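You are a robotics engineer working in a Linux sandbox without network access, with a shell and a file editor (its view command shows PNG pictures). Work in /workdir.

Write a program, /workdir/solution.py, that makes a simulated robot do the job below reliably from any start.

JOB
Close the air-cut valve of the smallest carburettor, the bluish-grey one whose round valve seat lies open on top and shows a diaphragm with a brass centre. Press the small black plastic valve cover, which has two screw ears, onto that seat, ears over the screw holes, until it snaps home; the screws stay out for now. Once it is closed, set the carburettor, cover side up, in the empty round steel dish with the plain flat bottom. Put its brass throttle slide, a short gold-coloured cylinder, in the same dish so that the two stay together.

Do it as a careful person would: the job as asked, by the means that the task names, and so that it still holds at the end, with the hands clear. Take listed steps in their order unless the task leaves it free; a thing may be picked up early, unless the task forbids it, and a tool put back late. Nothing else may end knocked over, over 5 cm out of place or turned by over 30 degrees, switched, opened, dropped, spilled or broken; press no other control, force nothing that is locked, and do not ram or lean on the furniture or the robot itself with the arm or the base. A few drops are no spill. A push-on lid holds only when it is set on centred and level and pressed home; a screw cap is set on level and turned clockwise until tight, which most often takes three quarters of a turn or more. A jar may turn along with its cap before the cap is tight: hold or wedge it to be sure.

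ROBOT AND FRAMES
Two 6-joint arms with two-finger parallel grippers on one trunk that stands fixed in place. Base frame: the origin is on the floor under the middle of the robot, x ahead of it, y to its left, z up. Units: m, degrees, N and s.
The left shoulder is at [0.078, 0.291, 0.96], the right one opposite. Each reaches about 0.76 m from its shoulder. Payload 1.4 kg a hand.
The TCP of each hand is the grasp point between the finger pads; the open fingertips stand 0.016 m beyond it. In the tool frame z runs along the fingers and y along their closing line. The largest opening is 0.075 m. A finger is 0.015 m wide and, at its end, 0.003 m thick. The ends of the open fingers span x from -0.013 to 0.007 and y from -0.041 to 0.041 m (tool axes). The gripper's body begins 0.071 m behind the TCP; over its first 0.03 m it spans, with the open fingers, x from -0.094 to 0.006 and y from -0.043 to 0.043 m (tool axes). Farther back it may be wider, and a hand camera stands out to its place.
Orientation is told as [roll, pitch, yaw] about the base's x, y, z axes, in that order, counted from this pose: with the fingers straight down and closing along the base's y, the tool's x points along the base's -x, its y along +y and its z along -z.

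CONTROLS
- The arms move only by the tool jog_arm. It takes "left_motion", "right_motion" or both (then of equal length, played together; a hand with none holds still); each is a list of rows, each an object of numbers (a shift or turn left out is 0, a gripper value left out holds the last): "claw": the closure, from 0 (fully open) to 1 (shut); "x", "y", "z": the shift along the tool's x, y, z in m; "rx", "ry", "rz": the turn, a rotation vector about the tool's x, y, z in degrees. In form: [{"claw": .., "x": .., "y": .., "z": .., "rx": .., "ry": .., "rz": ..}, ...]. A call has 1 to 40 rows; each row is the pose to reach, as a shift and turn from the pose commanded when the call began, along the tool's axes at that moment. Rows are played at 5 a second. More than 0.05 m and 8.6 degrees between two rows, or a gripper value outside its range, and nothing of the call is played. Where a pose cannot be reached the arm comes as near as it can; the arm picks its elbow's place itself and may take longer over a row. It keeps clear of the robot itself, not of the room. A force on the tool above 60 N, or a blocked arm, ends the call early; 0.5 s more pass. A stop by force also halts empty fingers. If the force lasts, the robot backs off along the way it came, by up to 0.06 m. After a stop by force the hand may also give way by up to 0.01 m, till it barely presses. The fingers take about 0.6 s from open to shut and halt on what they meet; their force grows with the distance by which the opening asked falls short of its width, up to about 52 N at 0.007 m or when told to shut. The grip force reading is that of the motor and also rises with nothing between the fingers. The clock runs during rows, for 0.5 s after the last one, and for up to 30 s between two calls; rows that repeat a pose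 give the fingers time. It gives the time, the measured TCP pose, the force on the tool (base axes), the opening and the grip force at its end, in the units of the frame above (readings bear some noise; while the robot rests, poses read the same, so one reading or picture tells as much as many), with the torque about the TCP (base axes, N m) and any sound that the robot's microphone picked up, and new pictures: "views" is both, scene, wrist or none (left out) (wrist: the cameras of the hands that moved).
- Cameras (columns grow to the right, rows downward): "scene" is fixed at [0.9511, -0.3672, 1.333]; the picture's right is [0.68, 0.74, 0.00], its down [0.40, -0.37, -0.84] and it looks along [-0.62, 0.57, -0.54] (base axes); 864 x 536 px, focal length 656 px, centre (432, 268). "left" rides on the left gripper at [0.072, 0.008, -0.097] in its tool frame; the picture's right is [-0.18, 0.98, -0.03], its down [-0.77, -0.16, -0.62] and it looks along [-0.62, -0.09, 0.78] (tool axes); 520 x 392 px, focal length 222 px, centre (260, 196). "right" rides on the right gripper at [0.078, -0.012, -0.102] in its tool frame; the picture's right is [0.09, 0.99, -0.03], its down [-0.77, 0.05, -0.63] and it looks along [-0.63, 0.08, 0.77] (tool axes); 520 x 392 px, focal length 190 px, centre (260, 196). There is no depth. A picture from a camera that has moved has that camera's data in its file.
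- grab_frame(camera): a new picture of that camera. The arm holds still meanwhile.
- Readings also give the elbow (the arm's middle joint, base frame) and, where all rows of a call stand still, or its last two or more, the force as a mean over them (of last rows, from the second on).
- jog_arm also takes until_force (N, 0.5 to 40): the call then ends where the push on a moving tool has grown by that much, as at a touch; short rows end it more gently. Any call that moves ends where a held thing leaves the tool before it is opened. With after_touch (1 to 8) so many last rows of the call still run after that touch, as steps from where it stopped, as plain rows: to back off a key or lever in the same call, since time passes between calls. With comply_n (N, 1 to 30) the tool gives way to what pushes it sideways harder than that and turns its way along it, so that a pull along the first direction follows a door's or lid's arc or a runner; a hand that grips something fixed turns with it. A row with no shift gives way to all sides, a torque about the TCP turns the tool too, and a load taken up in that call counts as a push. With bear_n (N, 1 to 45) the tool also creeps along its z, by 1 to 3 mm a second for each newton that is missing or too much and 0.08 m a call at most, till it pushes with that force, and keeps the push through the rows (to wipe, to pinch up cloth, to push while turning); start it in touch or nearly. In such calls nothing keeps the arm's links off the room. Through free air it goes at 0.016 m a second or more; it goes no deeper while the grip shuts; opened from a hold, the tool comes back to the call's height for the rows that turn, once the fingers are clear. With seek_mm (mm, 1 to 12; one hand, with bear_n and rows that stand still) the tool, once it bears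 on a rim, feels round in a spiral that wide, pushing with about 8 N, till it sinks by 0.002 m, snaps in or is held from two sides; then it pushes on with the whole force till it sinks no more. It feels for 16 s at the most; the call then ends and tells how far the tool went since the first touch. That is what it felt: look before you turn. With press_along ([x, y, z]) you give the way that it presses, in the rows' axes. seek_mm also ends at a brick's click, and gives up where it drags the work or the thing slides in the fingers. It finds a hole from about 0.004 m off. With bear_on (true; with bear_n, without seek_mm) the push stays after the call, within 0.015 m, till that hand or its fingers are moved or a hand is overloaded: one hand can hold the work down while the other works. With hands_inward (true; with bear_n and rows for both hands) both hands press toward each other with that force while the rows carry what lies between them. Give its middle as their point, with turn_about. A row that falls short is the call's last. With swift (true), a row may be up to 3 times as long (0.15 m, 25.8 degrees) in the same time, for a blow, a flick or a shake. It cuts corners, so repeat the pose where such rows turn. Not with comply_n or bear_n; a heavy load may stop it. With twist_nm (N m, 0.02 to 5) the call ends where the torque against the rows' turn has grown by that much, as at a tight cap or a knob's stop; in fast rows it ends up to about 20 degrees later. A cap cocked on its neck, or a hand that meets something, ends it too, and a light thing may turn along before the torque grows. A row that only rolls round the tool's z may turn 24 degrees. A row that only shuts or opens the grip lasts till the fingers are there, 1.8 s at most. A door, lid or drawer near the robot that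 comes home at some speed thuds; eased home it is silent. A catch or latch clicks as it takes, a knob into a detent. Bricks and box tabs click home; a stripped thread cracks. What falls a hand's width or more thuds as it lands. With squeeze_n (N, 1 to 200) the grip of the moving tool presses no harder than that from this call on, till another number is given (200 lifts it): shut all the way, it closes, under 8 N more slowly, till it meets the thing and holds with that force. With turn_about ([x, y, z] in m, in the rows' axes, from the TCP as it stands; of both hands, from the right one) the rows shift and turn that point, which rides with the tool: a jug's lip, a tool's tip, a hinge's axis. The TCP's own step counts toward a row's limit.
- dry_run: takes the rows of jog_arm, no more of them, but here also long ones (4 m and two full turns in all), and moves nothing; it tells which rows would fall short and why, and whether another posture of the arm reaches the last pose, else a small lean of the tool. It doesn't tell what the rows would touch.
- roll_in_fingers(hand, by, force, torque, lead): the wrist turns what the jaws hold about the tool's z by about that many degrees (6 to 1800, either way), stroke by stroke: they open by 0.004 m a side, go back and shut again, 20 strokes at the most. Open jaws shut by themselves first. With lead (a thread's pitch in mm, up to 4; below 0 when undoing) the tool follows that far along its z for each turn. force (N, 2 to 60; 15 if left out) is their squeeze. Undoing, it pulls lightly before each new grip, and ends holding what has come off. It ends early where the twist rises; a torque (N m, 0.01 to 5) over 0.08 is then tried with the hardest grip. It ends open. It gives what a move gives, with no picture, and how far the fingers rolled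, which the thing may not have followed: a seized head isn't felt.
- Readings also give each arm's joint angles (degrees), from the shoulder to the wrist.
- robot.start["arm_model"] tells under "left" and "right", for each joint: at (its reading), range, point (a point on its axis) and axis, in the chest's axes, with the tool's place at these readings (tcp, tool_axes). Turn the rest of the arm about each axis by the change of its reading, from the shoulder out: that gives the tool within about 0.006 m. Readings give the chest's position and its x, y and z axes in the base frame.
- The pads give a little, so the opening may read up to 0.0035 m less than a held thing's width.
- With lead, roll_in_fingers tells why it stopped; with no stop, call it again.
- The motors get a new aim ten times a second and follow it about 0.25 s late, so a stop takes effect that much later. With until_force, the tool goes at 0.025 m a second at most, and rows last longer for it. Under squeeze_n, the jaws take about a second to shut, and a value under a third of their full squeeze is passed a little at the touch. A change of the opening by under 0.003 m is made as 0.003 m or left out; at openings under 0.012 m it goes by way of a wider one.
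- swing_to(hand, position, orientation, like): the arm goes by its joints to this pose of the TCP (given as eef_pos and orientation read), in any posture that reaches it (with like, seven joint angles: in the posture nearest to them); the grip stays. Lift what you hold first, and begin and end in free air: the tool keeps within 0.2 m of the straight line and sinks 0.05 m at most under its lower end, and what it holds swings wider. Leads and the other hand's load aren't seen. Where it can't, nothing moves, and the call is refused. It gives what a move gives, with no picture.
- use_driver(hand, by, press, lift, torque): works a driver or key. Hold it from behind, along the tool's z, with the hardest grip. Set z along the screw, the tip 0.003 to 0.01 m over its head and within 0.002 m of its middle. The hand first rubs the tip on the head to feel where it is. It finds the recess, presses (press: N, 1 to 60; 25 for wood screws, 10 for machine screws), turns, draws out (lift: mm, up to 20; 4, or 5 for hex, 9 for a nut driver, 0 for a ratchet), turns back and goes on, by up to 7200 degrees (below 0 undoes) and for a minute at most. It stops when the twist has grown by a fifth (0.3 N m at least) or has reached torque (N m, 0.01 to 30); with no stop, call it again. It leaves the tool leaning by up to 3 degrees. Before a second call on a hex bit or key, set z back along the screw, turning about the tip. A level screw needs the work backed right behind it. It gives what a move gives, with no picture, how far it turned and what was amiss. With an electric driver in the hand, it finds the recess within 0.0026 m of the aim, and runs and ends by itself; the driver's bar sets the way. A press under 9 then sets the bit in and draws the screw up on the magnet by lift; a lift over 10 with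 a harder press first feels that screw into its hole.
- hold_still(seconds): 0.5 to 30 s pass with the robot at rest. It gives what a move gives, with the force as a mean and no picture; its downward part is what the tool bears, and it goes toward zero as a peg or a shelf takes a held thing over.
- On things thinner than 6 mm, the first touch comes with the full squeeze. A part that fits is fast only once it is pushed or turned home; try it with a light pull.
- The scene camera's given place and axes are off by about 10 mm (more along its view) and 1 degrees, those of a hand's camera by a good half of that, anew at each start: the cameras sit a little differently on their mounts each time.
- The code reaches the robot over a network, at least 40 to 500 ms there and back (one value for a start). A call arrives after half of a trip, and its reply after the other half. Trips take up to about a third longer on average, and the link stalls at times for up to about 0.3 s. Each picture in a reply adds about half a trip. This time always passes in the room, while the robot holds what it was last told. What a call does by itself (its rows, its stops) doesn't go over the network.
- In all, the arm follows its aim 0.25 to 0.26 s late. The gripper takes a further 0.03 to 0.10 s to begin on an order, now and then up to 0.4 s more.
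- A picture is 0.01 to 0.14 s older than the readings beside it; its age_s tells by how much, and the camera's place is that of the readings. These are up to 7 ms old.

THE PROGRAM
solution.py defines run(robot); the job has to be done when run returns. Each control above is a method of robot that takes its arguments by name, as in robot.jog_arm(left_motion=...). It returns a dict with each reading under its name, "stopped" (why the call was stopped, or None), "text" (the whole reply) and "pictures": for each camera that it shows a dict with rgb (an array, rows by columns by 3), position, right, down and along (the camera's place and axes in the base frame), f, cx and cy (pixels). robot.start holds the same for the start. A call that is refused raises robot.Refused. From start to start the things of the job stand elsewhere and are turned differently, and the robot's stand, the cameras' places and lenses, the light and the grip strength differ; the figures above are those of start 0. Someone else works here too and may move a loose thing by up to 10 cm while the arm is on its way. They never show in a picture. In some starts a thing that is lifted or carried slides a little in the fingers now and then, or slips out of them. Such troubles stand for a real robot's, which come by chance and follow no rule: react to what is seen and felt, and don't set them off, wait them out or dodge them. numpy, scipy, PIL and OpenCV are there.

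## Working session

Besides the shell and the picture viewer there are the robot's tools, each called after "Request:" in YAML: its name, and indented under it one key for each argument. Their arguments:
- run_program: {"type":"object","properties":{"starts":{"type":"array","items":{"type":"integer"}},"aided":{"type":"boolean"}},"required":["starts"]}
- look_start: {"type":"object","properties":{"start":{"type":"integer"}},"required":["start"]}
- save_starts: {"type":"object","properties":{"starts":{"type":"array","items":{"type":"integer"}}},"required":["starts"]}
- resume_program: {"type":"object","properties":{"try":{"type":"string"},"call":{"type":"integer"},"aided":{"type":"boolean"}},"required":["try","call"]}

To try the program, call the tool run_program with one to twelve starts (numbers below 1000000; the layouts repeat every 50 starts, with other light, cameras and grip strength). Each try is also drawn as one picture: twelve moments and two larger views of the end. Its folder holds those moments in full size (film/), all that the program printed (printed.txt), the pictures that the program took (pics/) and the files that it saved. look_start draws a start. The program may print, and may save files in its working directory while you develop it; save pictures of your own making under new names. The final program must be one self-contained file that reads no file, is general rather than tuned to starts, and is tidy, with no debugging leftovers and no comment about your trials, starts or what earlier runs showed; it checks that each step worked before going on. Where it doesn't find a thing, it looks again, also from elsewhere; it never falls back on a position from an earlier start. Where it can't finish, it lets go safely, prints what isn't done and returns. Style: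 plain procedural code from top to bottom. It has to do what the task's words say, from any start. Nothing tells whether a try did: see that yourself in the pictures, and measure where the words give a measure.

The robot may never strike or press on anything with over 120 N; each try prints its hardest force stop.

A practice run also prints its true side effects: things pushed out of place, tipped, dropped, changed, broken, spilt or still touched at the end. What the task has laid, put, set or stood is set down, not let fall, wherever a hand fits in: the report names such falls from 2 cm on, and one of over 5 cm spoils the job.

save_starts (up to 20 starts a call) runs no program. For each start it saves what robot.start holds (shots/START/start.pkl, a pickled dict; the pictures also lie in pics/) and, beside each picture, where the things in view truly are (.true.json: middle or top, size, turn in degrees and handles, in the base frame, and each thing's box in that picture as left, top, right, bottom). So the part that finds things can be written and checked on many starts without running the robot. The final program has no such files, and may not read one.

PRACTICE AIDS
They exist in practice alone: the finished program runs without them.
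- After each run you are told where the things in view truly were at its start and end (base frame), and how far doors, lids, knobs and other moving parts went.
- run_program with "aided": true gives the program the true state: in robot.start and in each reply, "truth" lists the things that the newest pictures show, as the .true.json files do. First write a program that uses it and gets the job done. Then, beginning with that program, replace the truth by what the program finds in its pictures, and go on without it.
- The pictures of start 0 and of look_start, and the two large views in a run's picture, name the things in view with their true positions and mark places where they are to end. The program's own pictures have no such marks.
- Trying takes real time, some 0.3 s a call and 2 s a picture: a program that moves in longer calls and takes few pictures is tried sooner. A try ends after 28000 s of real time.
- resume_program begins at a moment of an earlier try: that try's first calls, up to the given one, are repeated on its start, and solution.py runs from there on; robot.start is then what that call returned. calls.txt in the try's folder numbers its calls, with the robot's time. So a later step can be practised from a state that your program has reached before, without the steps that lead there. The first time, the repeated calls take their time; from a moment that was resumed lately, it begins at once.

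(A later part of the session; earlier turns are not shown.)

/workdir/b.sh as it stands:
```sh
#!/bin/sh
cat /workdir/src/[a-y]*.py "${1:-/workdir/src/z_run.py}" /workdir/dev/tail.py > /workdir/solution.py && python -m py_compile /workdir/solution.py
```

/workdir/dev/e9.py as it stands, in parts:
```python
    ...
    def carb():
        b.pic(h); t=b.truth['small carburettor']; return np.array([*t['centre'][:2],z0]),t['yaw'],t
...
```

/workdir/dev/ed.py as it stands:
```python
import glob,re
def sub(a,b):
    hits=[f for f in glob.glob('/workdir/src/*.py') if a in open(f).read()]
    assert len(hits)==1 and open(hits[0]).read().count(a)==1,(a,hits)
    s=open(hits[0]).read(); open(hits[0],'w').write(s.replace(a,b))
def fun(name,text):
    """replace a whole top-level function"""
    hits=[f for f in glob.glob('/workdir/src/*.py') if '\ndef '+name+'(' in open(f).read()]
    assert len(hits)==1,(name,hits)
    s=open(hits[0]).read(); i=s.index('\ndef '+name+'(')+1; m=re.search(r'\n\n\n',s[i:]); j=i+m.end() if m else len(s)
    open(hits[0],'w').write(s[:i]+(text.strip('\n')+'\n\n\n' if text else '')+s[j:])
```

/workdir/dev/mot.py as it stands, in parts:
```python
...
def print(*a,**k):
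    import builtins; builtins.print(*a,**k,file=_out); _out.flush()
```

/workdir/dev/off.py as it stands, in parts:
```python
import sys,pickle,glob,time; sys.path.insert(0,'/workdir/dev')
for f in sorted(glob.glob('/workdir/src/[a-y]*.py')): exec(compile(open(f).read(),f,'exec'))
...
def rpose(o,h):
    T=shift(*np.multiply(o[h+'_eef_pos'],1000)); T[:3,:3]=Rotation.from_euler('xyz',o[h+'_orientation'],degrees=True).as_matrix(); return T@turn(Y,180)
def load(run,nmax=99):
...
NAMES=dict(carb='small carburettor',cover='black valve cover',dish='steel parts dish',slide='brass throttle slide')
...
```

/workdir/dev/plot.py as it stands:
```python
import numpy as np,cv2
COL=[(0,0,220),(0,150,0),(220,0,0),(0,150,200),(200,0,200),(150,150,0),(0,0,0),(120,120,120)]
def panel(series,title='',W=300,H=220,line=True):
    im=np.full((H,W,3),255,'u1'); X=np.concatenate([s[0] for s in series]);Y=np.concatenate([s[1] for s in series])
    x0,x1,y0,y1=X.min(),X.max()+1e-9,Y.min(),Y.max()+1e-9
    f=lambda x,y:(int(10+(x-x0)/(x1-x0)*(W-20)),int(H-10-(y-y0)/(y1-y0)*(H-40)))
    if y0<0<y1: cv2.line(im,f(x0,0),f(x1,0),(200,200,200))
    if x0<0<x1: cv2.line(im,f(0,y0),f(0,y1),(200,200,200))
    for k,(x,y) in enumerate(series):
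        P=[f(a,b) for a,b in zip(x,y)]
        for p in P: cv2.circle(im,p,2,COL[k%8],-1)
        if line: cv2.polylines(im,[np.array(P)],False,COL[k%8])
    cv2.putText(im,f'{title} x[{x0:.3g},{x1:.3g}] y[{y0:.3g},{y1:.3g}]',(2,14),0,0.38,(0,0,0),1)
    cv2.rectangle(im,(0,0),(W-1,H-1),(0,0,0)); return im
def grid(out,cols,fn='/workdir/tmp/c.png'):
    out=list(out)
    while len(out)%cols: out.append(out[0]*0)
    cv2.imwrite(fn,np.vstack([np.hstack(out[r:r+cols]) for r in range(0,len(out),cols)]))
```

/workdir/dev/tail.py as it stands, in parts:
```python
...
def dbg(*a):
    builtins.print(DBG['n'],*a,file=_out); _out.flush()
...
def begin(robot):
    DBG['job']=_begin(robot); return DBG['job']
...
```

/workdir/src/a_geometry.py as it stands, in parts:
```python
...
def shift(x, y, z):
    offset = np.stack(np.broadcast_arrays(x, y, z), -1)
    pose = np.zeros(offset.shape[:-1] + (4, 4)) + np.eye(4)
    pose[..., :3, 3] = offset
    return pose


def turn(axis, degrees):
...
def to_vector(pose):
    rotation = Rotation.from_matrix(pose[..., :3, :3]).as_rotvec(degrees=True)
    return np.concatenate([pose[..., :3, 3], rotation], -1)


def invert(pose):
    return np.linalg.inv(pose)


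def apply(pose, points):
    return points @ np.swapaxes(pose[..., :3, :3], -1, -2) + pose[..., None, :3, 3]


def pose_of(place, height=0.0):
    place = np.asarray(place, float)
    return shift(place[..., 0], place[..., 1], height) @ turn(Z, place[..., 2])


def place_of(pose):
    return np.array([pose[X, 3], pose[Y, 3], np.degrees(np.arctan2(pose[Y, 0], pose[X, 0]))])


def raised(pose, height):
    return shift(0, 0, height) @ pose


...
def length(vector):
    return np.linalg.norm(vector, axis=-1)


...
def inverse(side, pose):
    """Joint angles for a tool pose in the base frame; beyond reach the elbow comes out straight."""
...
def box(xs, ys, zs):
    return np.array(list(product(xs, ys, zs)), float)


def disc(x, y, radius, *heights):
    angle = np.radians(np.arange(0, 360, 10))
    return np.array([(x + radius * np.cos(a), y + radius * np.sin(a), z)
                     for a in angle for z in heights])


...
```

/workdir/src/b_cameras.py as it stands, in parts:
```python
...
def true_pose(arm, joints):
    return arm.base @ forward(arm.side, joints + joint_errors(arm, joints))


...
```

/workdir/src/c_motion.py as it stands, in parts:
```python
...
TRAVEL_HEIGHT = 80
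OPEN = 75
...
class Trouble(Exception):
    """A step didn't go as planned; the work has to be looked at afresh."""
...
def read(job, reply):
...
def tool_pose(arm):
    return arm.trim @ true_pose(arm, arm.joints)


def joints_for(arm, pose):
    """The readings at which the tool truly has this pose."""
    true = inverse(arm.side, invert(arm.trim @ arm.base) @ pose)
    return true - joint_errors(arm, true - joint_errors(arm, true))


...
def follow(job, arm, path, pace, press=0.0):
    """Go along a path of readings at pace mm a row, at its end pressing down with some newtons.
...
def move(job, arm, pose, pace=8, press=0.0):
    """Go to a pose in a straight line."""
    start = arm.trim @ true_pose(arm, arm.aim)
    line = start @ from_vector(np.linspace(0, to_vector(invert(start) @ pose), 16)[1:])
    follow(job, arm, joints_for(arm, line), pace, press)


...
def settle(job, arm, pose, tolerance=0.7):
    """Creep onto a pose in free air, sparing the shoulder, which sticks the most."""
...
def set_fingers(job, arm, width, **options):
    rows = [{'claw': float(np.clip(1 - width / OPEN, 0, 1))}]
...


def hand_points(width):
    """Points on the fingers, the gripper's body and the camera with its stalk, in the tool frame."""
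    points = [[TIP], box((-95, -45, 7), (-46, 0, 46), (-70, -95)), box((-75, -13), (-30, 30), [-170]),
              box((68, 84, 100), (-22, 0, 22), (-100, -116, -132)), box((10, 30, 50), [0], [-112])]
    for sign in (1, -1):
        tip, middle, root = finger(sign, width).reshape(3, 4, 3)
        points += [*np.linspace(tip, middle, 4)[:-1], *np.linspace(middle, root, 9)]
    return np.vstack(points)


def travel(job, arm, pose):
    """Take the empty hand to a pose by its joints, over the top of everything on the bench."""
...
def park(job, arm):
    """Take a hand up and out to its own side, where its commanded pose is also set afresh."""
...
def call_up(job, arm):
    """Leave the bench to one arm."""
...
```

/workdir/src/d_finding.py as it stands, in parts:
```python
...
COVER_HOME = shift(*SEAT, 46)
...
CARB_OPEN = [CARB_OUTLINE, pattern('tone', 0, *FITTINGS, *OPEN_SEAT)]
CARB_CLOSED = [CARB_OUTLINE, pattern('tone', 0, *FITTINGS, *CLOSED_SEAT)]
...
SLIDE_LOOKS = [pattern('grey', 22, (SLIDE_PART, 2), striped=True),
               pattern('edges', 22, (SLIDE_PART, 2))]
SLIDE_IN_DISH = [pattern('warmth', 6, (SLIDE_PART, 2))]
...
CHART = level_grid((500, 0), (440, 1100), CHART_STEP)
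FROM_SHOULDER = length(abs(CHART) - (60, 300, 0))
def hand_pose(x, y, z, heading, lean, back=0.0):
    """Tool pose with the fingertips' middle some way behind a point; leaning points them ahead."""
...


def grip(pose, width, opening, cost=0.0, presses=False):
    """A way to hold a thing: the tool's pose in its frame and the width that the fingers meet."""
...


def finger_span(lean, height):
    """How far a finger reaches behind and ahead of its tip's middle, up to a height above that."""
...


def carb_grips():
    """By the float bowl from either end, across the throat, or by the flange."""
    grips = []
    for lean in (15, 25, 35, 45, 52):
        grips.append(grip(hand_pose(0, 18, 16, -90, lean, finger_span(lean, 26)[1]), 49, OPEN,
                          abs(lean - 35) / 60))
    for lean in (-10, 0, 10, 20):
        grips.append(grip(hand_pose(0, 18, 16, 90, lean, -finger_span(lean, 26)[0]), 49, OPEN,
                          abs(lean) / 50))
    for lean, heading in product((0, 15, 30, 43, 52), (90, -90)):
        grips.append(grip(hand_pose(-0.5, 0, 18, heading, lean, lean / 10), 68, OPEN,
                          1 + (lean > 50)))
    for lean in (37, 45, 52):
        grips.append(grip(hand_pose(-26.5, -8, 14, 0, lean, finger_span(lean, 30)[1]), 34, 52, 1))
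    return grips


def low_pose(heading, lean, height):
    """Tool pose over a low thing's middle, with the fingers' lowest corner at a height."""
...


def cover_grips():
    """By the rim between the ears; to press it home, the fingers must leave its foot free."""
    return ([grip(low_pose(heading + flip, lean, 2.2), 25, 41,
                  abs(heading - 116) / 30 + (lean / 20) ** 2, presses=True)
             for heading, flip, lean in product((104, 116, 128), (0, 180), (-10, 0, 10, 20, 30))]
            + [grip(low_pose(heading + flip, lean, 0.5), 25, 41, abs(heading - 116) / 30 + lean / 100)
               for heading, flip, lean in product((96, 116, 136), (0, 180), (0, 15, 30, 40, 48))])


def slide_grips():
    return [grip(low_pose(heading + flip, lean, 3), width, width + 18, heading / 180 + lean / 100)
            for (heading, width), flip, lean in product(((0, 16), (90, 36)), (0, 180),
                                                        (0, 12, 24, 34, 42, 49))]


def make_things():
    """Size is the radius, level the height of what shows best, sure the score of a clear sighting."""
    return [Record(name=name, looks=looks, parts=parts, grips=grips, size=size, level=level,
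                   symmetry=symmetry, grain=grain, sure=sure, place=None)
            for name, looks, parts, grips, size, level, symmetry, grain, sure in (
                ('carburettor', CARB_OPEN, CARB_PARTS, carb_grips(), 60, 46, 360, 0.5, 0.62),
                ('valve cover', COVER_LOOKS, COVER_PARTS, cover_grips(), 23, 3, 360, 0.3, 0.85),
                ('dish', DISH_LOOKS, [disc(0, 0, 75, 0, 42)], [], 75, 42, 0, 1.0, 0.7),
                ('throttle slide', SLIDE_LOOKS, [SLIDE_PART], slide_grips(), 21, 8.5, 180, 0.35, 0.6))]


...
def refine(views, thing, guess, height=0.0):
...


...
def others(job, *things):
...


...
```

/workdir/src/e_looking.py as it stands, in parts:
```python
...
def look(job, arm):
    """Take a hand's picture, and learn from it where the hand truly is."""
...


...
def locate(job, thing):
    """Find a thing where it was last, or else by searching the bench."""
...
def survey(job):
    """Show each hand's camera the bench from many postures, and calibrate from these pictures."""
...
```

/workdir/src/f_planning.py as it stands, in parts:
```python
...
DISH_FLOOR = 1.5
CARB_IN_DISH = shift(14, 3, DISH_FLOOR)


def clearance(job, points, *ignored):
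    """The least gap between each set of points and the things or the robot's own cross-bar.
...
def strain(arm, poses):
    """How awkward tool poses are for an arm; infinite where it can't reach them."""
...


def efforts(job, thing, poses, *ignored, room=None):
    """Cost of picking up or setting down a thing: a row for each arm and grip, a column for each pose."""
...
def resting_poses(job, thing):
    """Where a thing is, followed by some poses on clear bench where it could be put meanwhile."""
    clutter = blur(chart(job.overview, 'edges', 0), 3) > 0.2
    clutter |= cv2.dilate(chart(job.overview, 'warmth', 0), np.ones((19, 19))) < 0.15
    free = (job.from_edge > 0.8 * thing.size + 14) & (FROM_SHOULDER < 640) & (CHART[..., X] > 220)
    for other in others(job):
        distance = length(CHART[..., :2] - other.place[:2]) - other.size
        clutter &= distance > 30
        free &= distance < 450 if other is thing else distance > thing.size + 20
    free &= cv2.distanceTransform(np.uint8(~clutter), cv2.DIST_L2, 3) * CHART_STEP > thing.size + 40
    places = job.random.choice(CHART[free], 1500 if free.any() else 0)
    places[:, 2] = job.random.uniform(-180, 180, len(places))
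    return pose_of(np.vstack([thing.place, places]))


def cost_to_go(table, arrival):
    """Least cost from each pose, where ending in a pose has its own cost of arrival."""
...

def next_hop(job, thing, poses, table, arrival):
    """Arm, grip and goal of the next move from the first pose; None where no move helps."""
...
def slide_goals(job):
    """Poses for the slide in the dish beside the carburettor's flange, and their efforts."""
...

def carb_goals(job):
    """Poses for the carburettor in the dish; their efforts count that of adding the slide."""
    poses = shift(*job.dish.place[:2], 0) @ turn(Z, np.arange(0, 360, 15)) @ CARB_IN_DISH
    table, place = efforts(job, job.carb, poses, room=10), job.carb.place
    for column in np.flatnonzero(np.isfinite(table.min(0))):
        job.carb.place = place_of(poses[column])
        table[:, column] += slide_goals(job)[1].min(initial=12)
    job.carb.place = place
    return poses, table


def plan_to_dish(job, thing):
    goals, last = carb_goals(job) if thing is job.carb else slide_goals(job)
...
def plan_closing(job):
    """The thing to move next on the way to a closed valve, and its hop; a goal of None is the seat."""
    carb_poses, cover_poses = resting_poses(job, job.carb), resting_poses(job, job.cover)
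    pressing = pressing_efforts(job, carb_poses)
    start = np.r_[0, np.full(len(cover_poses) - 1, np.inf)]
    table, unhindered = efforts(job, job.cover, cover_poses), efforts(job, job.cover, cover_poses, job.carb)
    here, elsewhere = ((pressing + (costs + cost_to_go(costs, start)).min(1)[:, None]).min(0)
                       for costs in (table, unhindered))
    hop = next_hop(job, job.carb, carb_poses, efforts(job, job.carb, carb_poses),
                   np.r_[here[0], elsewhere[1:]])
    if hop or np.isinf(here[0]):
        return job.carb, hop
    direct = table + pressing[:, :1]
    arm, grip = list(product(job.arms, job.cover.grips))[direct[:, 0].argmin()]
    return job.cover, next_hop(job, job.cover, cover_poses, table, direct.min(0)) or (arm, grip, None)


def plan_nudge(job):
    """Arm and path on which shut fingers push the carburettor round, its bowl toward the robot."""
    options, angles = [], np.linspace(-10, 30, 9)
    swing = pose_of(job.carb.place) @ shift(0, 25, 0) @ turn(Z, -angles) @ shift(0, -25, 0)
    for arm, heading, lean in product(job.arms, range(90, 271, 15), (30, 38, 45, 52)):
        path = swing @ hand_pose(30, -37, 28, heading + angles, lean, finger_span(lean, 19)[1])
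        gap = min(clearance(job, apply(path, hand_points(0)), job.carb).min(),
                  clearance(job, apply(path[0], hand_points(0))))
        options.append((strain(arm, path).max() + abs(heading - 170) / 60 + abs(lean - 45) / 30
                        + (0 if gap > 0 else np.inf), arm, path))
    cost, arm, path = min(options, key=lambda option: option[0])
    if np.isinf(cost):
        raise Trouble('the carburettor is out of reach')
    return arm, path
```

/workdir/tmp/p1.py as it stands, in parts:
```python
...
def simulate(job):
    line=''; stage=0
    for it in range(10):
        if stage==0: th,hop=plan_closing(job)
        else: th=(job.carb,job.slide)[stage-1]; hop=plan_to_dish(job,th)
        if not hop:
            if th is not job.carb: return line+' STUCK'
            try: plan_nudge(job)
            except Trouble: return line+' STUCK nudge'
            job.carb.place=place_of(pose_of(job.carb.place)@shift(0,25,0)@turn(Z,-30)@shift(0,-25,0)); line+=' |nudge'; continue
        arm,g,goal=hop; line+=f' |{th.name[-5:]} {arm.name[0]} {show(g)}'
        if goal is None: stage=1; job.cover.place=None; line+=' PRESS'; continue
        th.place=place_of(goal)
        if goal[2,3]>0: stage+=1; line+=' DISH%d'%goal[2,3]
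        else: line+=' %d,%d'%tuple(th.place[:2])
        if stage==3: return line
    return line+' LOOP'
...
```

```bash
cd /workdir && python - <<'EOF'
exec(open('dev/ed.py').read())
sub("""              box((68, 84, 100), (-22, 0, 22), (-100, -116, -132)), box((10, 30, 50), [0], [-112])]""",
"""              apply(shift(85, 0, -120) @ turn(Y, -38), box(*[(-16, 0, 16)] * 3)),
              box((10, 30, 50), [0], [-112])]""")
sub("""    for lean in (15, 25, 35, 45, 52):
        grips.append(grip(hand_pose(0, 18, 16, -90, lean, finger_span(lean, 26)[1]), 49, OPEN,""","""    for lean, height in ((15, 16), (25, 16), (35, 16), (45, 18), (52, 20), (58, 25)):
        grips.append(grip(hand_pose(0, 18, height, -90, lean, finger_span(lean, 26)[1]), 49, OPEN,""")
sub("(0, 15, 30, 40, 48))])","(0, 15, 30, 39, 46, 52))])")
sub("(0, 12, 24, 34, 42, 49))]","(0, 12, 24, 34, 43, 52))]")
sub("""    places = job.random.choice(CHART[free], 1500 if free.any() else 0)
""","""    places = np.repeat(CHART[free], 6, axis=0)
    draw = np.maximum(np.repeat(FROM_SHOULDER[free], 6), 450) - job.random.gumbel(0, 100, len(places))
    places = places[np.argsort(draw)[:2000]]
""")
fun('carb_goals','''
def carb_goals(job):
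    """Poses for the carburettor in the dish; their efforts count that of adding the slide."""
    poses = np.array([pose_of((*job.dish.place[:2], yaw)) @ shift(*aside, DISH_FLOOR)
                      for yaw, aside in product(range(0, 360, 20), ((14, 2), (8, -4)))])
    table, place = efforts(job, job.carb, poses, room=6), job.carb.place
    for column in np.flatnonzero(np.isfinite(table.min(0))):
        job.carb.place = place_of(poses[column])
        table[:, column] += slide_goals(job)[1].min(initial=12)
    job.carb.place = place
    return poses, table
''')
sub("CARB_IN_DISH = shift(14, 3, DISH_FLOOR)\n","")
sub("""    hop = next_hop(job, job.carb, carb_poses, efforts(job, job.carb, carb_poses),
                   np.r_[here[0], elsewhere[1:]])
""","""    moving = efforts(job, job.carb, carb_poses)
    onward = cost_to_go(moving, np.minimum((moving + carb_goals(job)[1].min(1)[:, None]).min(0), 30))
    hop = next_hop(job, job.carb, carb_poses, moving, np.r_[here[0], elsewhere[1:]] + 0.7 * onward)
""")
fun('plan_nudge','''
def plan_nudge(job):
    """Arm and path on which shut fingers push the carburettor round, its bowl toward the robot."""
    options = []
    for arm, heading, lean, angle in product(job.arms, range(120, 241, 10), (35, 45, 51, 57), (22, 35)):
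        angles = np.linspace(-12, angle, 9)
        path = (pose_of(job.carb.place) @ shift(0, 25, 0) @ turn(Z, -angles)
                @ hand_pose(30, -62, 28, heading + angles, lean, finger_span(lean, 19)[1]))
        points = apply(path, hand_points(0))
        if min(clearance(job, points[0]), *clearance(job, points, job.carb)) > 0:
            cost = strain(arm, path).max() + abs(heading - 170) / 60 + abs(lean - 45) / 30 - angle / 10
            options.append((cost, arm, path))
    cost, arm, path = min(options, key=lambda option: option[0], default=(np.inf, None, None))
    if np.isinf(cost):
        raise Trouble('the carburettor is out of reach')
    return arm, path
''')
EOF
python tmp/p1.py $(cd runs; ls -d 019* 018_start{2,5,7})
```

```text
2  |cover r w25 h116 l0 PRESS |ettor r w49 h90 l10 DISH1 |slide r w16 h0 l34 DISH7 12s
5  |ettor r w34 h0 l37 496,-96 |cover r w25 h116 l39 536,-260 |cover r w25 h-64 l0 PRESS |ettor l w34 h0 l37 DISH1 |slide l w36 h-90 l52 472,-4 |slide l w16 h0 l24 DISH7 25s
7  |nudge |ettor r w49 h-90 l58 592,24 |ettor l w49 h-90 l35 508,288 |cover r w25 h116 l52 500,100 |cover l w25 h116 l0 PRESS |ettor l w49 h-90 l35 DISH1 |slide l w16 h0 l34 DISH17 30s
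0  |nudge |ettor r w49 h-90 l58 520,124 |cover r w25 h116 l39 476,-24 |cover l w25 h116 l20 PRESS |ettor l w68 h90 l30 DISH1 |slide l w16 h180 l34 DISH7 24s
11  |cover r w25 h116 l0 PRESS |ettor l w49 h90 l10 DISH1 |slide l w36 h-90 l24 DISH7 10s
12  |cover l w25 h116 l52 528,284 |cover l w25 h-76 l-10 PRESS |ettor l w49 h90 l20 DISH1 |slide l w36 h-90 l24 DISH7 14s
15  |ettor r w34 h0 l45 528,-188 |cover r w25 h116 l39 528,-316 |cover r w25 h116 l0 PRESS |ettor l w34 h0 l45 DISH1 |slide r w16 h180 l52 520,-40 |slide l w16 h180 l34 DISH7 18s
16  |ettor l w49 h-90 l35 412,-96 |cover r w25 h116 l0 PRESS |ettor l w49 h-90 l35 DISH1 |slide l w36 h-90 l24 DISH7 18s
17  |nudge |ettor r w49 h-90 l58 524,-240 |cover r w25 h96 l52 516,-360 |cover r w25 h116 l-10 PRESS |ettor r w49 h-90 l58 DISH1 |slide r w16 h0 l52 DISH17 19s
18  |ettor r w49 h-90 l58 548,-52 |ettor l w49 h-90 l35 504,320 |cover r w25 h116 l46 480,92 |cover l w25 h-64 l0 PRESS |ettor l w49 h-90 l35 DISH1 STUCK 22s
19  |cover l w25 h128 l-10 PRESS |ettor l w49 h-90 l35 DISH1 |slide l w36 h90 l24 DISH7 11s
3  |ettor r w68 h90 l43 504,-176 |ettor r w49 h90 l0 492,-232 |cover r w25 h96 l46 520,-332 |cover r w25 h-64 l10 PRESS |ettor l w49 h-90 l58 DISH1 |slide l w16 h180 l12 524,272 |slide l w16 h0 l52 DISH17 18s
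9  |ettor l w34 h0 l52 528,272 |cover r w25 h116 l52 536,152 |cover l w25 h116 l10 PRESS |ettor l w34 h0 l52 DISH1 |slide l w16 h180 l52 DISH17 12s
```

```bash
cd /workdir && python - <<'EOF'
exec(open('dev/ed.py').read())
fun('slide_grips','''
def slide_grips():
    """Across it, also somewhat askew, or by its ends."""
    ways = (0, 16, 34, 0), (-22, 16, 38, 3), (22, 16, 38, 3), (90, 36, 52, 0.5)
    return [grip(low_pose(heading + flip, lean, 3), width, opening, cost + lean / 100)
            for (heading, width, opening, cost), flip, lean
            in product(ways, (0, 180), (0, 12, 24, 34, 43, 52))]
''')
sub("""grain=grain, sure=sure, place=None)
            for name, looks, parts, grips, size, level, symmetry, grain, sure in (""","""grain=grain, sure=sure, weight=weight, place=None)
            for name, looks, parts, grips, size, level, symmetry, grain, sure, weight in (""")
sub("0.5, 0.62),","0.5, 0.62, 2.5),"); sub("0.3, 0.85),","0.3, 0.85, 0),"); sub("1.0, 0.7),","1.0, 0.7, 0),"); sub("0.35, 0.6))","0.35, 0.6, 0))")
EOF
cat > src/g_handling.py <<'EOF'
# ---------------------------------------------------------------- handling

def holds(arm, grip):
    return abs(arm.width - grip.width) < 3 + grip.width / 12


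def pick(job, thing, arm, grip):
    """Take a thing and lift it a little; gives the tool's pose in the thing's frame."""
    call_up(job, arm)
    set_fingers(job, arm, OPEN)
    travel(job, arm, raised(pose_of(thing.place), 25) @ grip.pose @ APPROACH)
    confirm(job, arm, thing)
    pose = pose_of(thing.place) @ grip.pose
    set_fingers(job, arm, grip.opening)
    move(job, arm, pose @ APPROACH)
    near = pose @ shift(0, 0, -36 if thing is job.carb else -8)
    move(job, arm, near)
    settle(job, arm, near, 1.5)
    move(job, arm, pose, 3)
    settle(job, arm, pose, 0.6 if grip.presses else 1.3)
    held = invert(pose_of(thing.place)) @ tool_pose(arm)
    set_fingers(job, arm, 0, squeeze_n=60)
    if not holds(arm, grip):
        let_go(job, arm, grip.opening)
        raise Trouble(f'the fingers missed the {thing.name}')
    arm.load = thing.weight
    move(job, arm, raised(pose, 18), 4)
    return held @ shift(0, (invert(held) @ grip.pose)[Y, 3], 0)


def let_go(job, arm, opening):
    """Open the fingers and draw them back the way they point."""
    arm.load = 0
    set_fingers(job, arm, opening)
    pose = tool_pose(arm)
    move(job, arm, raised(pose, 6) @ shift(0, 0, -12), 3)
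    move(job, arm, raised(pose, 25) @ APPROACH)


def carry(job, thing, arm, held, goal):
    """Bring a held thing over a goal, keeping it level and above what lies on the way."""
    joints = np.linspace(arm.joints, joints_for(arm, goal @ held), 24)
    places = np.array([place_of(pose) for pose in arm.trim @ true_pose(arm, joints) @ invert(held)])
    height = goal[Z, 3] + 18
    for other in others(job, thing):
        if length(places[:, :2] - other.place[:2]).min() < thing.size + other.size:
            height = max(height, np.vstack(other.parts)[:, Z].max() + 11)
    while height < TRAVEL_HEIGHT and clearance(
            job, apply(pose_of(places, height) @ held, hand_points(arm.width)), thing).min() < 7:
        height += 5
    path = pose_of(places, height) @ held
    move(job, arm, path[0], 5)
    settle(job, arm, path[0], 3)
    follow(job, arm, joints_for(arm, path), 10)


def set_down(job, thing, arm, held, goal):
    """Lower a held thing onto a goal beneath it, and let go once it has got there."""
    pose = goal @ held
    settle(job, arm, raised(pose, tool_pose(arm)[Z, 3] - pose[Z, 3]), 2)
    move(job, arm, raised(pose, 7), 5)
    settle(job, arm, raised(pose, 7), 2)
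    move(job, arm, raised(pose, -goal[Z, 3]), 2, press=arm.load + 0.5)
    if tool_pose(arm)[Z, 3] > pose[Z, 3] + 10:
        raise Trouble(f'something is in the way of the {thing.name}')
    arm.load = 0
    follow(job, arm, arm.joints, 2)
    thing.place = place_of(goal)
    let_go(job, arm, arm.width + (8 if goal[Z, 3] else 16))


def put_back(job, thing, arm, grip, held):
    """Return a thing that is still held to where it was picked up."""
    if holds(arm, grip):
        carry(job, thing, arm, held, pose_of(thing.place))
        set_down(job, thing, arm, held, pose_of(thing.place))


def transfer(job, thing, arm, grip, goal):
    held = pick(job, thing, arm, grip)
    try:
        carry(job, thing, arm, held, goal)
        if in_dish(job, place_of(goal)):
            confirm(job, arm, job.dish)
        set_down(job, thing, arm, held, goal)
    except Trouble:
        put_back(job, thing, arm, grip, held)
        raise


def nudge(job):
    arm, path = plan_nudge(job)
    call_up(job, arm)
    travel(job, arm, raised(path[0], 25) @ APPROACH)
    confirm(job, arm, job.carb)
    set_fingers(job, arm, 0)
    move(job, arm, path[0] @ APPROACH)
    move(job, arm, path[0], 5)
    settle(job, arm, path[0], 2)
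    follow(job, arm, joints_for(arm, path), 2)
    move(job, arm, path[-1] @ APPROACH, 5)
    set_fingers(job, arm, OPEN)


def in_dish(job, place):
    return length(place[:2] - job.dish.place[:2]) < 60


# ---------------------------------------------------------------- closing the valve

def measure_hold(job, arm, held):
    """Hold the cover over plain bench beside the seat, and see how it sits in the fingers."""
    over_seat = raised(pose_of(job.carb.place) @ COVER_HOME, 18)
    poses = over_seat @ shift(*np.vstack([disc(0, 0, 50, 0), disc(0, 0, 80, 0)]).T)
    eye = (held @ arm.mount)[:3, 3]
    behind = apply(poses, np.linspace(0, -eye * over_seat[Z, 3] / eye[Z], 8))
    cost = (np.maximum(40 - clearance(job, behind, job.cover), 0) + strain(arm, poses @ held)
            + length(poses[:, :3, 3] - over_seat[:3, 3]) / 10)
    move(job, arm, poses[cost.argmin()] @ held)
    view = look(job, arm)
    expected = tool_pose(arm) @ invert(held)
    score, place = refine([view], job.cover, place_of(expected), expected[Z, 3])
    if score < 0.5:
        raise Trouble('the valve cover has shifted in the fingers')
    return invert(pose_of(place) @ invert(pose_of(place_of(expected))) @ expected) @ tool_pose(arm)


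def press_cover(job, arm, held, asides):
    """Press the held cover onto the seat, at small offsets in turn, till it snaps home."""
    move(job, arm, raised(pose_of(job.carb.place) @ COVER_HOME, 55) @ held)
    confirm(job, arm, job.carb)
    home = pose_of(job.carb.place) @ COVER_HOME
    move(job, arm, raised(home, 12) @ held)
    for aside in asides:
        pose = home @ shift(*aside, 0) @ held
        move(job, arm, raised(pose, 5), 3)
        settle(job, arm, raised(pose, 5), 0.5)
        move(job, arm, raised(pose, -1), 1.5, press=1.5)
        move(job, arm, raised(pose, -1), press=7)
        if job.snapped:
            follow(job, arm, arm.joints, 2, press=1)
            let_go(job, arm, arm.width + 10)
            return True
    move(job, arm, raised(home, 18) @ held, 3)
    return False


def fit_cover(job, arm, grip):
    held = pick(job, job.cover, arm, grip)
    try:
        carry(job, job.cover, arm, held, pose_of(job.carb.place) @ COVER_HOME)
        for asides in ([(0, 0)], [(0, 0), (2, 0), (-1, 1.7), (-1, -1.7)], [(-2, 0), (1, 1.7), (1, -1.7)]):
            held = measure_hold(job, arm, held)
            if press_cover(job, arm, held, asides):
                return
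        raise Trouble("the valve cover didn't snap home")
    except Trouble:
        put_back(job, job.cover, arm, grip, held)
        raise


EOF
cat > src/z_run.py <<'EOF'
# ---------------------------------------------------------------- the job

def advance(job):
    """See how the work stands and do the next step; tells whether there was one left to do."""
    job.carb.looks = CARB_CLOSED if job.snapped else CARB_OPEN
    if job.snapped:
        job.cover.place = None
    for thing in job.things:
        if not (thing is job.cover and job.snapped):
            locate(job, thing)
    if not job.snapped:
        thing, hop = plan_closing(job)
    elif not in_dish(job, job.carb.place):
        thing, hop = job.carb, plan_to_dish(job, job.carb)
    elif not in_dish(job, job.slide.place):
        thing, hop = job.slide, plan_to_dish(job, job.slide)
    else:
        return False
    if hop is None and thing is job.carb:
        nudge(job)
    elif hop is None:
        raise Trouble(f'the {thing.name} is out of reach')
    elif hop[2] is None:
        fit_cover(job, *hop[:2])
    else:
        transfer(job, thing, *hop)
        job.slide.looks = SLIDE_IN_DISH if in_dish(job, job.slide.place) else SLIDE_LOOKS
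    return True


def run(robot):
    job = begin(robot)
    for arm in job.arms:
        park(job, arm)
    survey(job)
    troubles = 0
    for _ in range(14):
        try:
            if not advance(job):
                print('done')
                break
        except Trouble as trouble:
            print(trouble)
            troubles += 1
            for arm in job.arms:
                arm.load = 0
                park(job, arm)
                set_fingers(job, arm, OPEN)
            if troubles > 2:
                break
    for arm in job.arms:
        park(job, arm)
EOF
cat >> dev/tail.py <<'EOF'
def _gs(g):
    z=g.pose[:3,2]; y=g.pose[:3,1]; h=np.degrees(np.arctan2(-y[0],y[1])); return 'w%d h%d l%d'%(g.width,round(h),round(np.degrees(np.arcsin(z[0]*np.cos(np.radians(h))+z[1]*np.sin(np.radians(h))))))
def _f(a): return '('+' '.join('%.1f'%x for x in np.ravel(a))+')'
def _wrap(name,before=None,after=None):
    f=globals().get(name)
    if f is None: return
    def g(*a,**k):
        s=before(*a,**k) if before else None
        try: r=f(*a,**k)
        except Trouble as t:
            if not getattr(t,'told',0): t.told=1; dbg('!! TROUBLE',name,t)
            raise
        if after: after(r,s,*a,**k)
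        return r
    globals()[name]=g
_wrap('refine',None,lambda r,s,*a,**k: DBG.setdefault('ref',[]).append(r))
_wrap('inspect',None,lambda r,s,job,th,guess: dbg('inspect',th.name[-5:],'%.2f'%r[0],_f(r[1]),'moved',_f(r[1]-guess)))
_wrap('overview',lambda job: dbg('overview'))
def _look_after(r,s,job,arm): DBG['jump']=_f((tool_pose(arm)-s)[:3,3])+' n%d'%sum(l[0]==len(job.views)-1 for l in job.links)
_wrap('look',lambda job,arm: tool_pose(arm),_look_after)
_confirm=confirm
def confirm(job,arm,th):
    DBG['ref']=[]; p=th.place
    try: _confirm(job,arm,th)
    finally: dbg(' confirm',th.name[-5:],*['%.2f %s'%(r[0],_f(r[1]-p)) for r in DBG['ref']],'jump',DBG['jump'])
_wrap('pick',lambda job,th,arm,g: dbg('PICK',th.name[-5:],arm.name,_gs(g)),lambda r,s,job,th,arm,g: dbg(' held',_f(to_vector(r@invert(g.pose))),'w%.1f'%arm.width,'bend%d'%arm.joints[2]))
_wrap('set_down',lambda job,th,arm,held,goal: dbg(' set_down',_f(place_of(goal)),'z%d'%goal[2,3],'from z%d'%(tool_pose(arm)@invert(held))[2,3],'load%.1f'%arm.load,'w%.1f'%arm.width) or DBG.update(want=goal@held,held=held))
_wrap('let_go',lambda job,arm,o: dbg(' let_go w%.1f'%arm.width,_f(to_vector(DBG['held']@invert(DBG.pop('want'))@tool_pose(arm)@invert(DBG['held']))) if 'want' in DBG else ''))
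_wrap('measure_hold',None,lambda r,s,job,arm,held: dbg(' in hand %.2f'%DBG['ref'][-1][0],_f(to_vector(held@invert(r))),'w%.1f'%arm.width))
_wrap('press_cover',lambda job,arm,held,a: DBG.update(held=held))
def _move_after(r,s,job,arm,pose,pace=8,press=0):
    if press>=1.5 and not arm.load: dbg('  press',press,_f(to_vector(invert(pose_of(job.carb.place)@COVER_HOME)@tool_pose(arm)@invert(DBG['held']))),'bend%d'%arm.joints[2],job.snapped)
_wrap('move',None,_move_after)
_wrap('nudge',lambda job: dbg('NUDGE'))
for _n in ('carry','locate','fit_cover','advance'): _wrap(_n)
EOF
./b.sh
```

```text
(no output)
```

Request:
run_program:
  starts: [11,2,15]
  aided: true

```text
start 11: the program ran to its end; ended at 899 s after 317 calls; force stops 0; side effects: none; picture: runs/020_start11/film.png
truly, at the start (base frame, m): small carburettor middle [0.374, -0.031, 0.803], turned -171.0 degrees; steel parts dish middle [0.484, 0.142, 0.8], turned -99.0 degrees; brass throttle slide middle [0.3, 0.119, 0.788], turned 119.0 degrees; valve diaphragm middle [0.353, -0.002, 0.824]; black valve cover middle [0.424, -0.14, 0.783], turned -110.0 degrees; wire brush middle [0.586, 0.419, 0.799], turned -83.0 degrees
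truly, at the end (base frame, m): small carburettor middle [0.371, -0.032, 0.803], turned -173.0 degrees; steel parts dish middle [0.484, 0.142, 0.8], turned -99.0 degrees; brass throttle slide middle [0.3, 0.119, 0.788], turned 119.0 degrees; wire brush middle [0.586, 0.419, 0.799], turned -83.0 degrees
truly, parts that move: choke lever turns from 0 (shut) to 50 (open) degrees: 0 at the start, 0 to 0 on the way, 0 at the end
something is in the way of the carburettor
something is in the way of the carburettor
something is in the way of the carburettor

start 2: the program ran to its end; ended at 920 s after 331 calls; force stops 0; side effects: none; picture: runs/020_start2/film.png
truly, at the start (base frame, m): small carburettor middle [0.416, -0.3, 0.803], turned -21.0 degrees; steel parts dish middle [0.489, -0.051, 0.801], turned 5.0 degrees; brass throttle slide middle [0.327, -0.136, 0.788], turned 8.0 degrees; valve diaphragm middle [0.419, -0.336, 0.824]; black valve cover middle [0.231, -0.418, 0.784], turned -141.0 degrees; paper offcut middle [0.522, -0.494, 0.798], its own corners [[0.526, -0.433, 0.791], [0.482, -0.524, 0.78], [0.51, -0.532, 0.796], [0.573, -0.483, 0.824]], 100% lying open; clutch pulley middle [0.599, -0.494, 0.801], turned -131.0 degrees
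truly, at the end (base frame, m): small carburettor middle [0.408, -0.315, 0.803], turned -20.0 degrees; steel parts dish middle [0.486, -0.05, 0.801], turned 9.0 degrees; brass throttle slide middle [0.327, -0.136, 0.788], turned 8.0 degrees; black valve cover middle [0.412, -0.349, 0.83], turned -19.0 degrees; paper offcut middle [0.522, -0.494, 0.798], its own corners [[0.526, -0.433, 0.791], [0.482, -0.524, 0.78], [0.51, -0.532, 0.796], [0.573, -0.483, 0.824]], 100% lying open; clutch pulley middle [0.599, -0.494, 0.801], turned -131.0 degrees; flat paper towel middle [0.262, -0.814, 0.78], its own corners [[0.267, -0.691, 0.78], [0.126, -0.812, 0.78], [0.264, -0.918, 0.789], [0.391, -0.83, 0.78]], 100% lying open; long paper towel middle [0.192, -0.821, 0.781], its own corners [[0.17, -0.703, 0.78], [0.096, -0.769, 0.78], [0.242, -0.908, 0.782], [0.251, -0.789, 0.782]], 100% lying open
something is in the way of the carburettor
something is in the way of the carburettor
something is in the way of the carburettor

start 15: the program ran to its end; ended at 1991 s after 547 calls; force stops 0; side effects: none; picture: runs/020_start15/film.png
truly, at the start (base frame, m): small carburettor middle [0.695, -0.142, 0.805], turned -1.0 degrees; steel parts dish middle [0.591, 0.175, 0.802], turned -171.0 degrees; brass throttle slide middle [0.583, -0.101, 0.79], turned -94.0 degrees; valve diaphragm middle [0.71, -0.174, 0.826]; black valve cover middle [0.671, -0.28, 0.786], turned -104.0 degrees
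truly, at the end (base frame, m): small carburettor middle [0.604, 0.189, 0.819], turned 40.0 degrees; steel parts dish middle [0.591, 0.175, 0.802], turned -171.0 degrees; brass throttle slide middle [0.583, -0.101, 0.79], turned -94.0 degrees
truly, parts that move: parts scale tare button slides from 0 (shut) to 2 (open) mm: -0 at the start, -0 to -0 on the way, -0 at the end
the carburettor is not to be found
the carburettor is not to be found
the carburettor is not to be found
```

```bash
cd /workdir && head -30 runs/020_start11/out.txt | cut -c1-150; echo; grep -v inspect runs/020_start2/out.txt | head -22 | cut -c1-150; echo;  head -50 runs/020_start15/out.txt | cut -c1-150; tail -1 runs/020_start15/out.txt
```

```text
53 overview
85 inspect ettor 0.79 (369.4 -34.0 189.9) moved (-0.3 -0.4 -0.3)
89 inspect cover 0.89 (416.9 -142.0 250.4) moved (0.1 -0.3 -0.0)
93 inspect dish 0.88 (481.1 138.9 -15.1) moved (-0.3 -0.5 -1.8)
97 inspect slide 0.74 (294.7 116.2 118.5) moved (0.8 0.4 -3.7)
97 PICK cover right w25 h116 l0
100  confirm cover 0.85 (-0.6 -0.3 0.4) jump (0.2 0.5 -0.4) n18
108  held (-0.3 0.6 0.1 0.1 0.0 0.1) w24.4 bend68
112  in hand 0.63 (-0.8 0.6 0.0 -0.0 -0.0 -0.2) w24.4
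114  confirm ettor 0.56 (-0.3 0.3 0.0) jump (0.4 0.4 0.7) n374
120    >> jog_arm None ['heard: snap']
120   press 1.5 (0.3 0.2 -0.6 -0.0 -0.1 -0.0) bend74 True
121   press 7 (0.2 0.7 -1.6 0.2 -0.1 -0.0) bend74 True
122  let_go w24.4 
129 inspect ettor 0.79 (369.4 -34.8 190.6) moved (0.2 -1.1 0.6)
133 inspect dish 0.89 (480.7 139.5 -25.7) moved (-0.4 0.7 -10.6)
137 inspect slide 0.73 (293.9 115.8 119.4) moved (-0.8 -0.4 0.8)
137 PICK ettor left w49 h90 l10
142  confirm ettor 0.83 (-0.4 0.5 -1.1) jump (1.4 -1.1 0.4) n226
148  held (0.0 0.1 1.0 0.2 -0.2 -0.2) w49.6 bend51
153  confirm dish 0.65 (-1.4 1.1 -7.8) 0.56 (2.2 0.5 -0.8) jump (-0.9 0.2 -1.0) n116
153  set_down (472.0 137.4 -140.0) z1 from z50 load2.9 w49.6
170 !! TROUBLE set_down something is in the way of the carburettor
175  set_down (369.0 -34.3 -170.5) z0 from z48 load1.8 w49.6
180  let_go w49.6 (-0.1 -0.5 1.3 -0.2 0.0 -0.2)
191 inspect ettor 0.80 (368.4 -33.9 -171.2) moved (-0.6 0.4 -0.7)
195 inspect dish 0.87 (480.0 139.8 -24.7) moved (-0.7 0.2 1.0)
199 inspect slide 0.76 (293.5 115.8 116.5) moved (-0.4 -0.0 -2.9)
199 PICK ettor left w49 h90 l10
204  confirm ettor 0.83 (-0.6 0.2 -1.0) jump (1.0 -0.4 0.9) n264

54 overview
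95 PICK cover right w25 h116 l0
98  confirm cover 0.88 (-0.1 0.1 0.5) jump (0.7 1.4 -0.1) n336
107  held (0.1 -0.2 0.3 -0.4 -0.2 -0.1) w24.1 bend123
112  in hand 0.67 (-0.5 0.1 -0.0 0.0 0.0 -0.7) w24.1
114  confirm ettor 0.57 (-0.0 0.0 0.1) jump (-0.2 -0.2 -0.4) n389
119    >> jog_arm None ['heard: snap']
119   press 1.5 (0.0 0.3 0.1 -0.1 0.2 -0.1) bend91 True
120   press 7 (-0.1 0.6 -0.8 0.0 0.3 0.0) bend92 True
121  let_go w23.8 
136 PICK ettor right w49 h90 l10
139  confirm ettor 0.76 (0.1 0.0 -0.4) jump (0.1 0.5 0.4) n419
147  held (-0.2 -0.2 0.3 -0.1 0.4 0.1) w49.7 bend89
153  confirm dish 0.65 (0.1 0.1 -13.3) 0.62 (2.0 2.3 -13.7) jump (0.3 -0.6 -0.1) n355
153  set_down (482.6 -52.4 -160.0) z1 from z51 load2.9 w49.7
170 !! TROUBLE set_down something is in the way of the carburettor
175  set_down (418.5 -300.8 -21.8) z0 from z50 load1.4 w49.7
179  let_go w49.7 (0.7 -4.7 6.8 -1.7 -0.5 -0.2)
200 PICK ettor right w49 h90 l10
203  confirm ettor 0.76 (0.1 -0.0 -0.8) jump (0.2 0.0 0.0) n412
210  held (-0.0 0.2 0.1 0.0 0.1 0.1) w49.3 bend90
217  confirm dish 0.65 (-0.1 0.1 -14.5) 0.62 (1.6 2.7 -13.9) jump (0.1 -0.3 0.2) n391

54 overview
84 inspect ettor 0.76 (694.5 -139.9 -0.1) moved (0.4 0.1 -0.1)
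88 inspect cover 0.88 (667.5 -279.0 256.4) moved (-0.1 0.2 0.1)
94 inspect dish 0.80 (592.9 177.8 -34.2) moved (1.7 1.1 -20.0)
100 inspect slide 0.68 (581.9 -99.1 87.0) moved (-0.8 -0.4 1.5)
100 PICK ettor right w34 h0 l45
104  confirm ettor 0.55 (0.1 0.1 -1.3) 0.64 (-0.2 0.3 0.0) jump (-0.7 0.5 -0.1) n420
111  held (-0.9 0.2 0.1 0.1 0.1 0.2) w33.6 bend58
114  set_down (544.0 -216.0 -32.2) z0 from z16 load3.6 w33.6
117  let_go w33.6 (-0.8 0.0 -0.5 0.0 0.3 -0.1)
124 inspect ettor 0.77 (542.0 -215.9 -32.5) moved (-2.0 0.1 -0.2)
128 inspect cover 0.91 (666.6 -279.7 256.4) moved (-0.9 -0.7 0.1)
134 inspect dish 0.80 (592.5 177.9 -54.2) moved (-0.5 0.1 -20.0)
140 inspect slide 0.66 (583.3 -98.8 86.9) moved (1.4 0.4 -0.1)
140 PICK cover right w25 h116 l39
144  confirm cover 0.86 (0.6 0.5 -0.4) 0.86 (1.3 1.7 -0.6) jump (0.4 0.8 0.9) n149
152  held (0.2 -0.4 0.1 0.0 -0.1 -0.0) w24.1 bend52
154  set_down (548.0 -344.0 -48.7) z0 from z15 load0.0 w24.1
157  let_go w24.1 (-0.0 -1.2 0.7 -0.0 -0.2 0.0)
165 inspect ettor 0.73 (542.0 -216.4 -32.6) moved (-0.1 -0.5 -0.1)
169 inspect cover 0.90 (547.3 -343.4 -48.3) moved (-0.7 0.6 0.4)
175 inspect dish 0.77 (592.6 179.4 -74.2) moved (0.1 1.6 -20.0)
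179 inspect slide 0.71 (583.0 -99.2 85.6) moved (-0.3 -0.5 -1.3)
179 PICK cover right w25 h-64 l0
184  confirm cover 0.88 (-0.6 0.7 0.1) jump (0.0 -0.0 0.0) n0
194  held (0.0 -0.2 0.3 0.0 0.2 0.0) w23.9 bend54
198  in hand 0.70 (-0.8 0.4 0.0 0.0 -0.0 1.3) w23.9
200  confirm ettor 0.55 (-1.3 0.8 -0.1) jump (0.0 -0.0 0.0) n0
205    >> jog_arm None ['heard: snap']
205   press 1.5 (0.7 -0.1 -0.1 -0.1 -0.1 -0.2) bend54 True
206   press 7 (0.6 -0.8 -1.5 -0.3 -0.1 -0.2) bend54 True
207  let_go w23.9 
214 inspect ettor 0.75 (541.7 -215.5 -33.0) moved (0.9 0.1 -0.3)
220 inspect dish 0.83 (591.0 177.8 -94.2) moved (-1.5 -1.6 -20.0)
226 inspect slide 0.70 (582.7 -98.9 85.4) moved (-0.4 0.4 -0.3)
226 PICK ettor right w34 h0 l52
230  confirm ettor 0.61 (4.7 -3.2 -0.1) 0.47 (0.0 1.0 -0.4) jump (-1.8 -0.6 -0.1) n177
239  held (0.1 0.1 -0.3 0.1 -0.1 0.0) w33.6 bend103
246  confirm dish 0.75 (-1.1 -0.9 -18.4) 0.68 (1.0 2.1 -18.2) jump (0.2 -1.6 -2.8) n34
246  set_down (600.5 188.4 40.0) z1 from z52 load3.6 w33.6
257  let_go w33.6 (2.1 0.1 9.4 0.1 -0.8 0.1)
267 inspect ettor 0.46 (622.8 204.5 363.4) moved (22.3 16.1 323.4)
267 overview
296 inspect ettor 0.34 (442.5 349.5 543.2) moved (29.5 29.0 266.5)
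300 inspect ettor 0.45 (436.6 53.5 537.9) moved (1.7 14.1 347.8)
304 inspect ettor 0.43 (626.2 203.8 358.1) moved (18.2 -9.9 351.6)
304 overview
335 inspect ettor 0.38 (457.1 358.9 589.9) moved (24.1 5.4 240.2)
339 inspect ettor 0.39 (704.4 359.3 338.7) moved (-2.6 -15.9 -0.4)
343 inspect ettor 0.46 (624.9 206.0 362.8) moved (15.7 22.0 311.7)
547 cpu 403.209695664 sim 1991.2
```

```bash
cd /workdir && cat > dev/see.py <<'EOF'
# see.py RUN n1 n2 ... : pictures of these calls
import sys,glob,cv2; sys.path.insert(0,'/workdir/dev'); from plot import grid
out=[]; r=None
for a in sys.argv[1:]:
    if '_' in a: r=a; continue
    fs=sorted(glob.glob(f'/workdir/runs/{r}/pics/*.png'),key=lambda f:abs(int(f.split('/')[-1].split('_')[0])-int(a))); im=cv2.imread(fs[0]); im=cv2.resize(im,(520,392),interpolation=cv2.INTER_AREA)
    cv2.putText(im,r+' '+fs[0].split('/')[-1],(3,385),0,.45,(0,255,255)); out.append(im)
grid(out,min(3,len(out)))
EOF
cat > dev/tr.py <<'EOF'
# tr.py RUN key from to : truth of a thing by call
exec(open('/workdir/dev/off.py').read())
job,allv,log=pickle.load(open(f'/workdir/runs/{sys.argv[1]}/job.pkl','rb')); last=None
for i,(n,k,o) in enumerate(log):
    for t in o.get('truth') or []:
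        if t['name']==NAMES[sys.argv[2]]:
            s=(t['centre'],t['yaw'],t.get('tilt'),t['foot_top_z'])
            if s!=last: print(i,s); last=s
EOF
python dev/tr.py 020_start15 carb; python dev/tr.py 020_start11 carb | head -5; python - <<'EOF'
exec(open('/workdir/dev/off.py').read())
for r,a in (('020_start11',0),('020_start2',1)):
    job,allv,log=pickle.load(open(f'/workdir/runs/{r}/job.pkl','rb')); arm=job.arms[a]
    print([round((true_pose(arm,inverse(arm.side,rpose(o,arm.name)))@[0,0,16,1])[2]-18.2,1).item() for n,k,o in log[146:172] if 'left_eef_pos' in o])
EOF
python dev/see.py 020_start15 246 265 267
```

```text
0 ([0.695, -0.142, 0.805], -1.0, 0, [0.781, 0.828])
111 ([0.688, -0.144, 0.807], -1.0, 2, [0.782, 0.832])
112 ([0.681, -0.145, 0.808], -1.0, 2, [0.783, 0.833])
113 ([0.688, -0.145, 0.818], -1.0, 1, [0.794, 0.843])
114 ([0.542, -0.217, 0.819], -33.0, 1, [0.795, 0.843])
115 ([0.542, -0.217, 0.812], -33.0, 0, [0.788, 0.836])
116 ([0.542, -0.217, 0.805], -33.0, 0, [0.781, 0.828])
239 ([0.536, -0.218, 0.812], -33.0, 2, [0.787, 0.838])
240 ([0.531, -0.217, 0.849], -33.0, 2, [0.824, 0.874])
241 ([0.532, -0.219, 0.85], -33.0, 2, [0.825, 0.875])
242 ([0.533, -0.218, 0.853], -33.0, 1, [0.829, 0.878])
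243 ([0.601, 0.183, 0.858], 40.0, 0, [0.834, 0.881])
247 ([0.6, 0.184, 0.856], 40.0, 0, [0.833, 0.88])
248 ([0.603, 0.187, 0.864], 40.0, 1, [0.839, 0.888])
249 ([0.6, 0.184, 0.854], 40.0, 1, [0.83, 0.878])
250 ([0.601, 0.186, 0.857], 40.0, 0, [0.834, 0.881])
251 ([0.603, 0.187, 0.824], 40.0, 1, [0.801, 0.848])
252 ([0.602, 0.186, 0.819], 40.0, 0, [0.795, 0.843])
253 ([0.603, 0.187, 0.819], 40.0, 1, [0.795, 0.843])
254 ([0.604, 0.188, 0.82], 40.0, 1, [0.795, 0.844])
255 ([0.603, 0.187, 0.819], 40.0, 1, [0.795, 0.844])
256 ([0.604, 0.189, 0.82], 40.0, 1, [0.795, 0.844])
258 ([0.604, 0.189, 0.819], 40.0, 0, [0.795, 0.842])
0 ([0.374, -0.031, 0.803], -171.0, 0, [0.779, 0.826])
120 ([0.373, -0.031, 0.803], -171.0, 0, [0.779, 0.826])
124 ([0.373, -0.031, 0.803], -170.0, 0, [0.779, 0.826])
147 ([0.372, -0.031, 0.803], -171.0, 0, [0.779, 0.826])
148 ([0.372, -0.032, 0.815], -171.0, 0, [0.791, 0.838])
[0.6, -0.2, 13.9, 50.0, 54.4, 52.5, 51.6, 17.3, 17.2, 17.2, 17.2, 16.9, 16.8, 16.7, 16.7, 16.5, 16.7, 16.8, 16.5, 16.6, 16.5, 16.5, 15.4, 50.4]
[0.1, 15.6, 49.4, 51.5, 51.7, 51.8, 52.8, 14.5, 14.1, 14.1, 14.0, 13.7, 13.8, 13.8, 13.8, 13.8, 13.7, 13.5, 13.7, 13.7, 13.7, 13.6, 13.2, 48.0]
```

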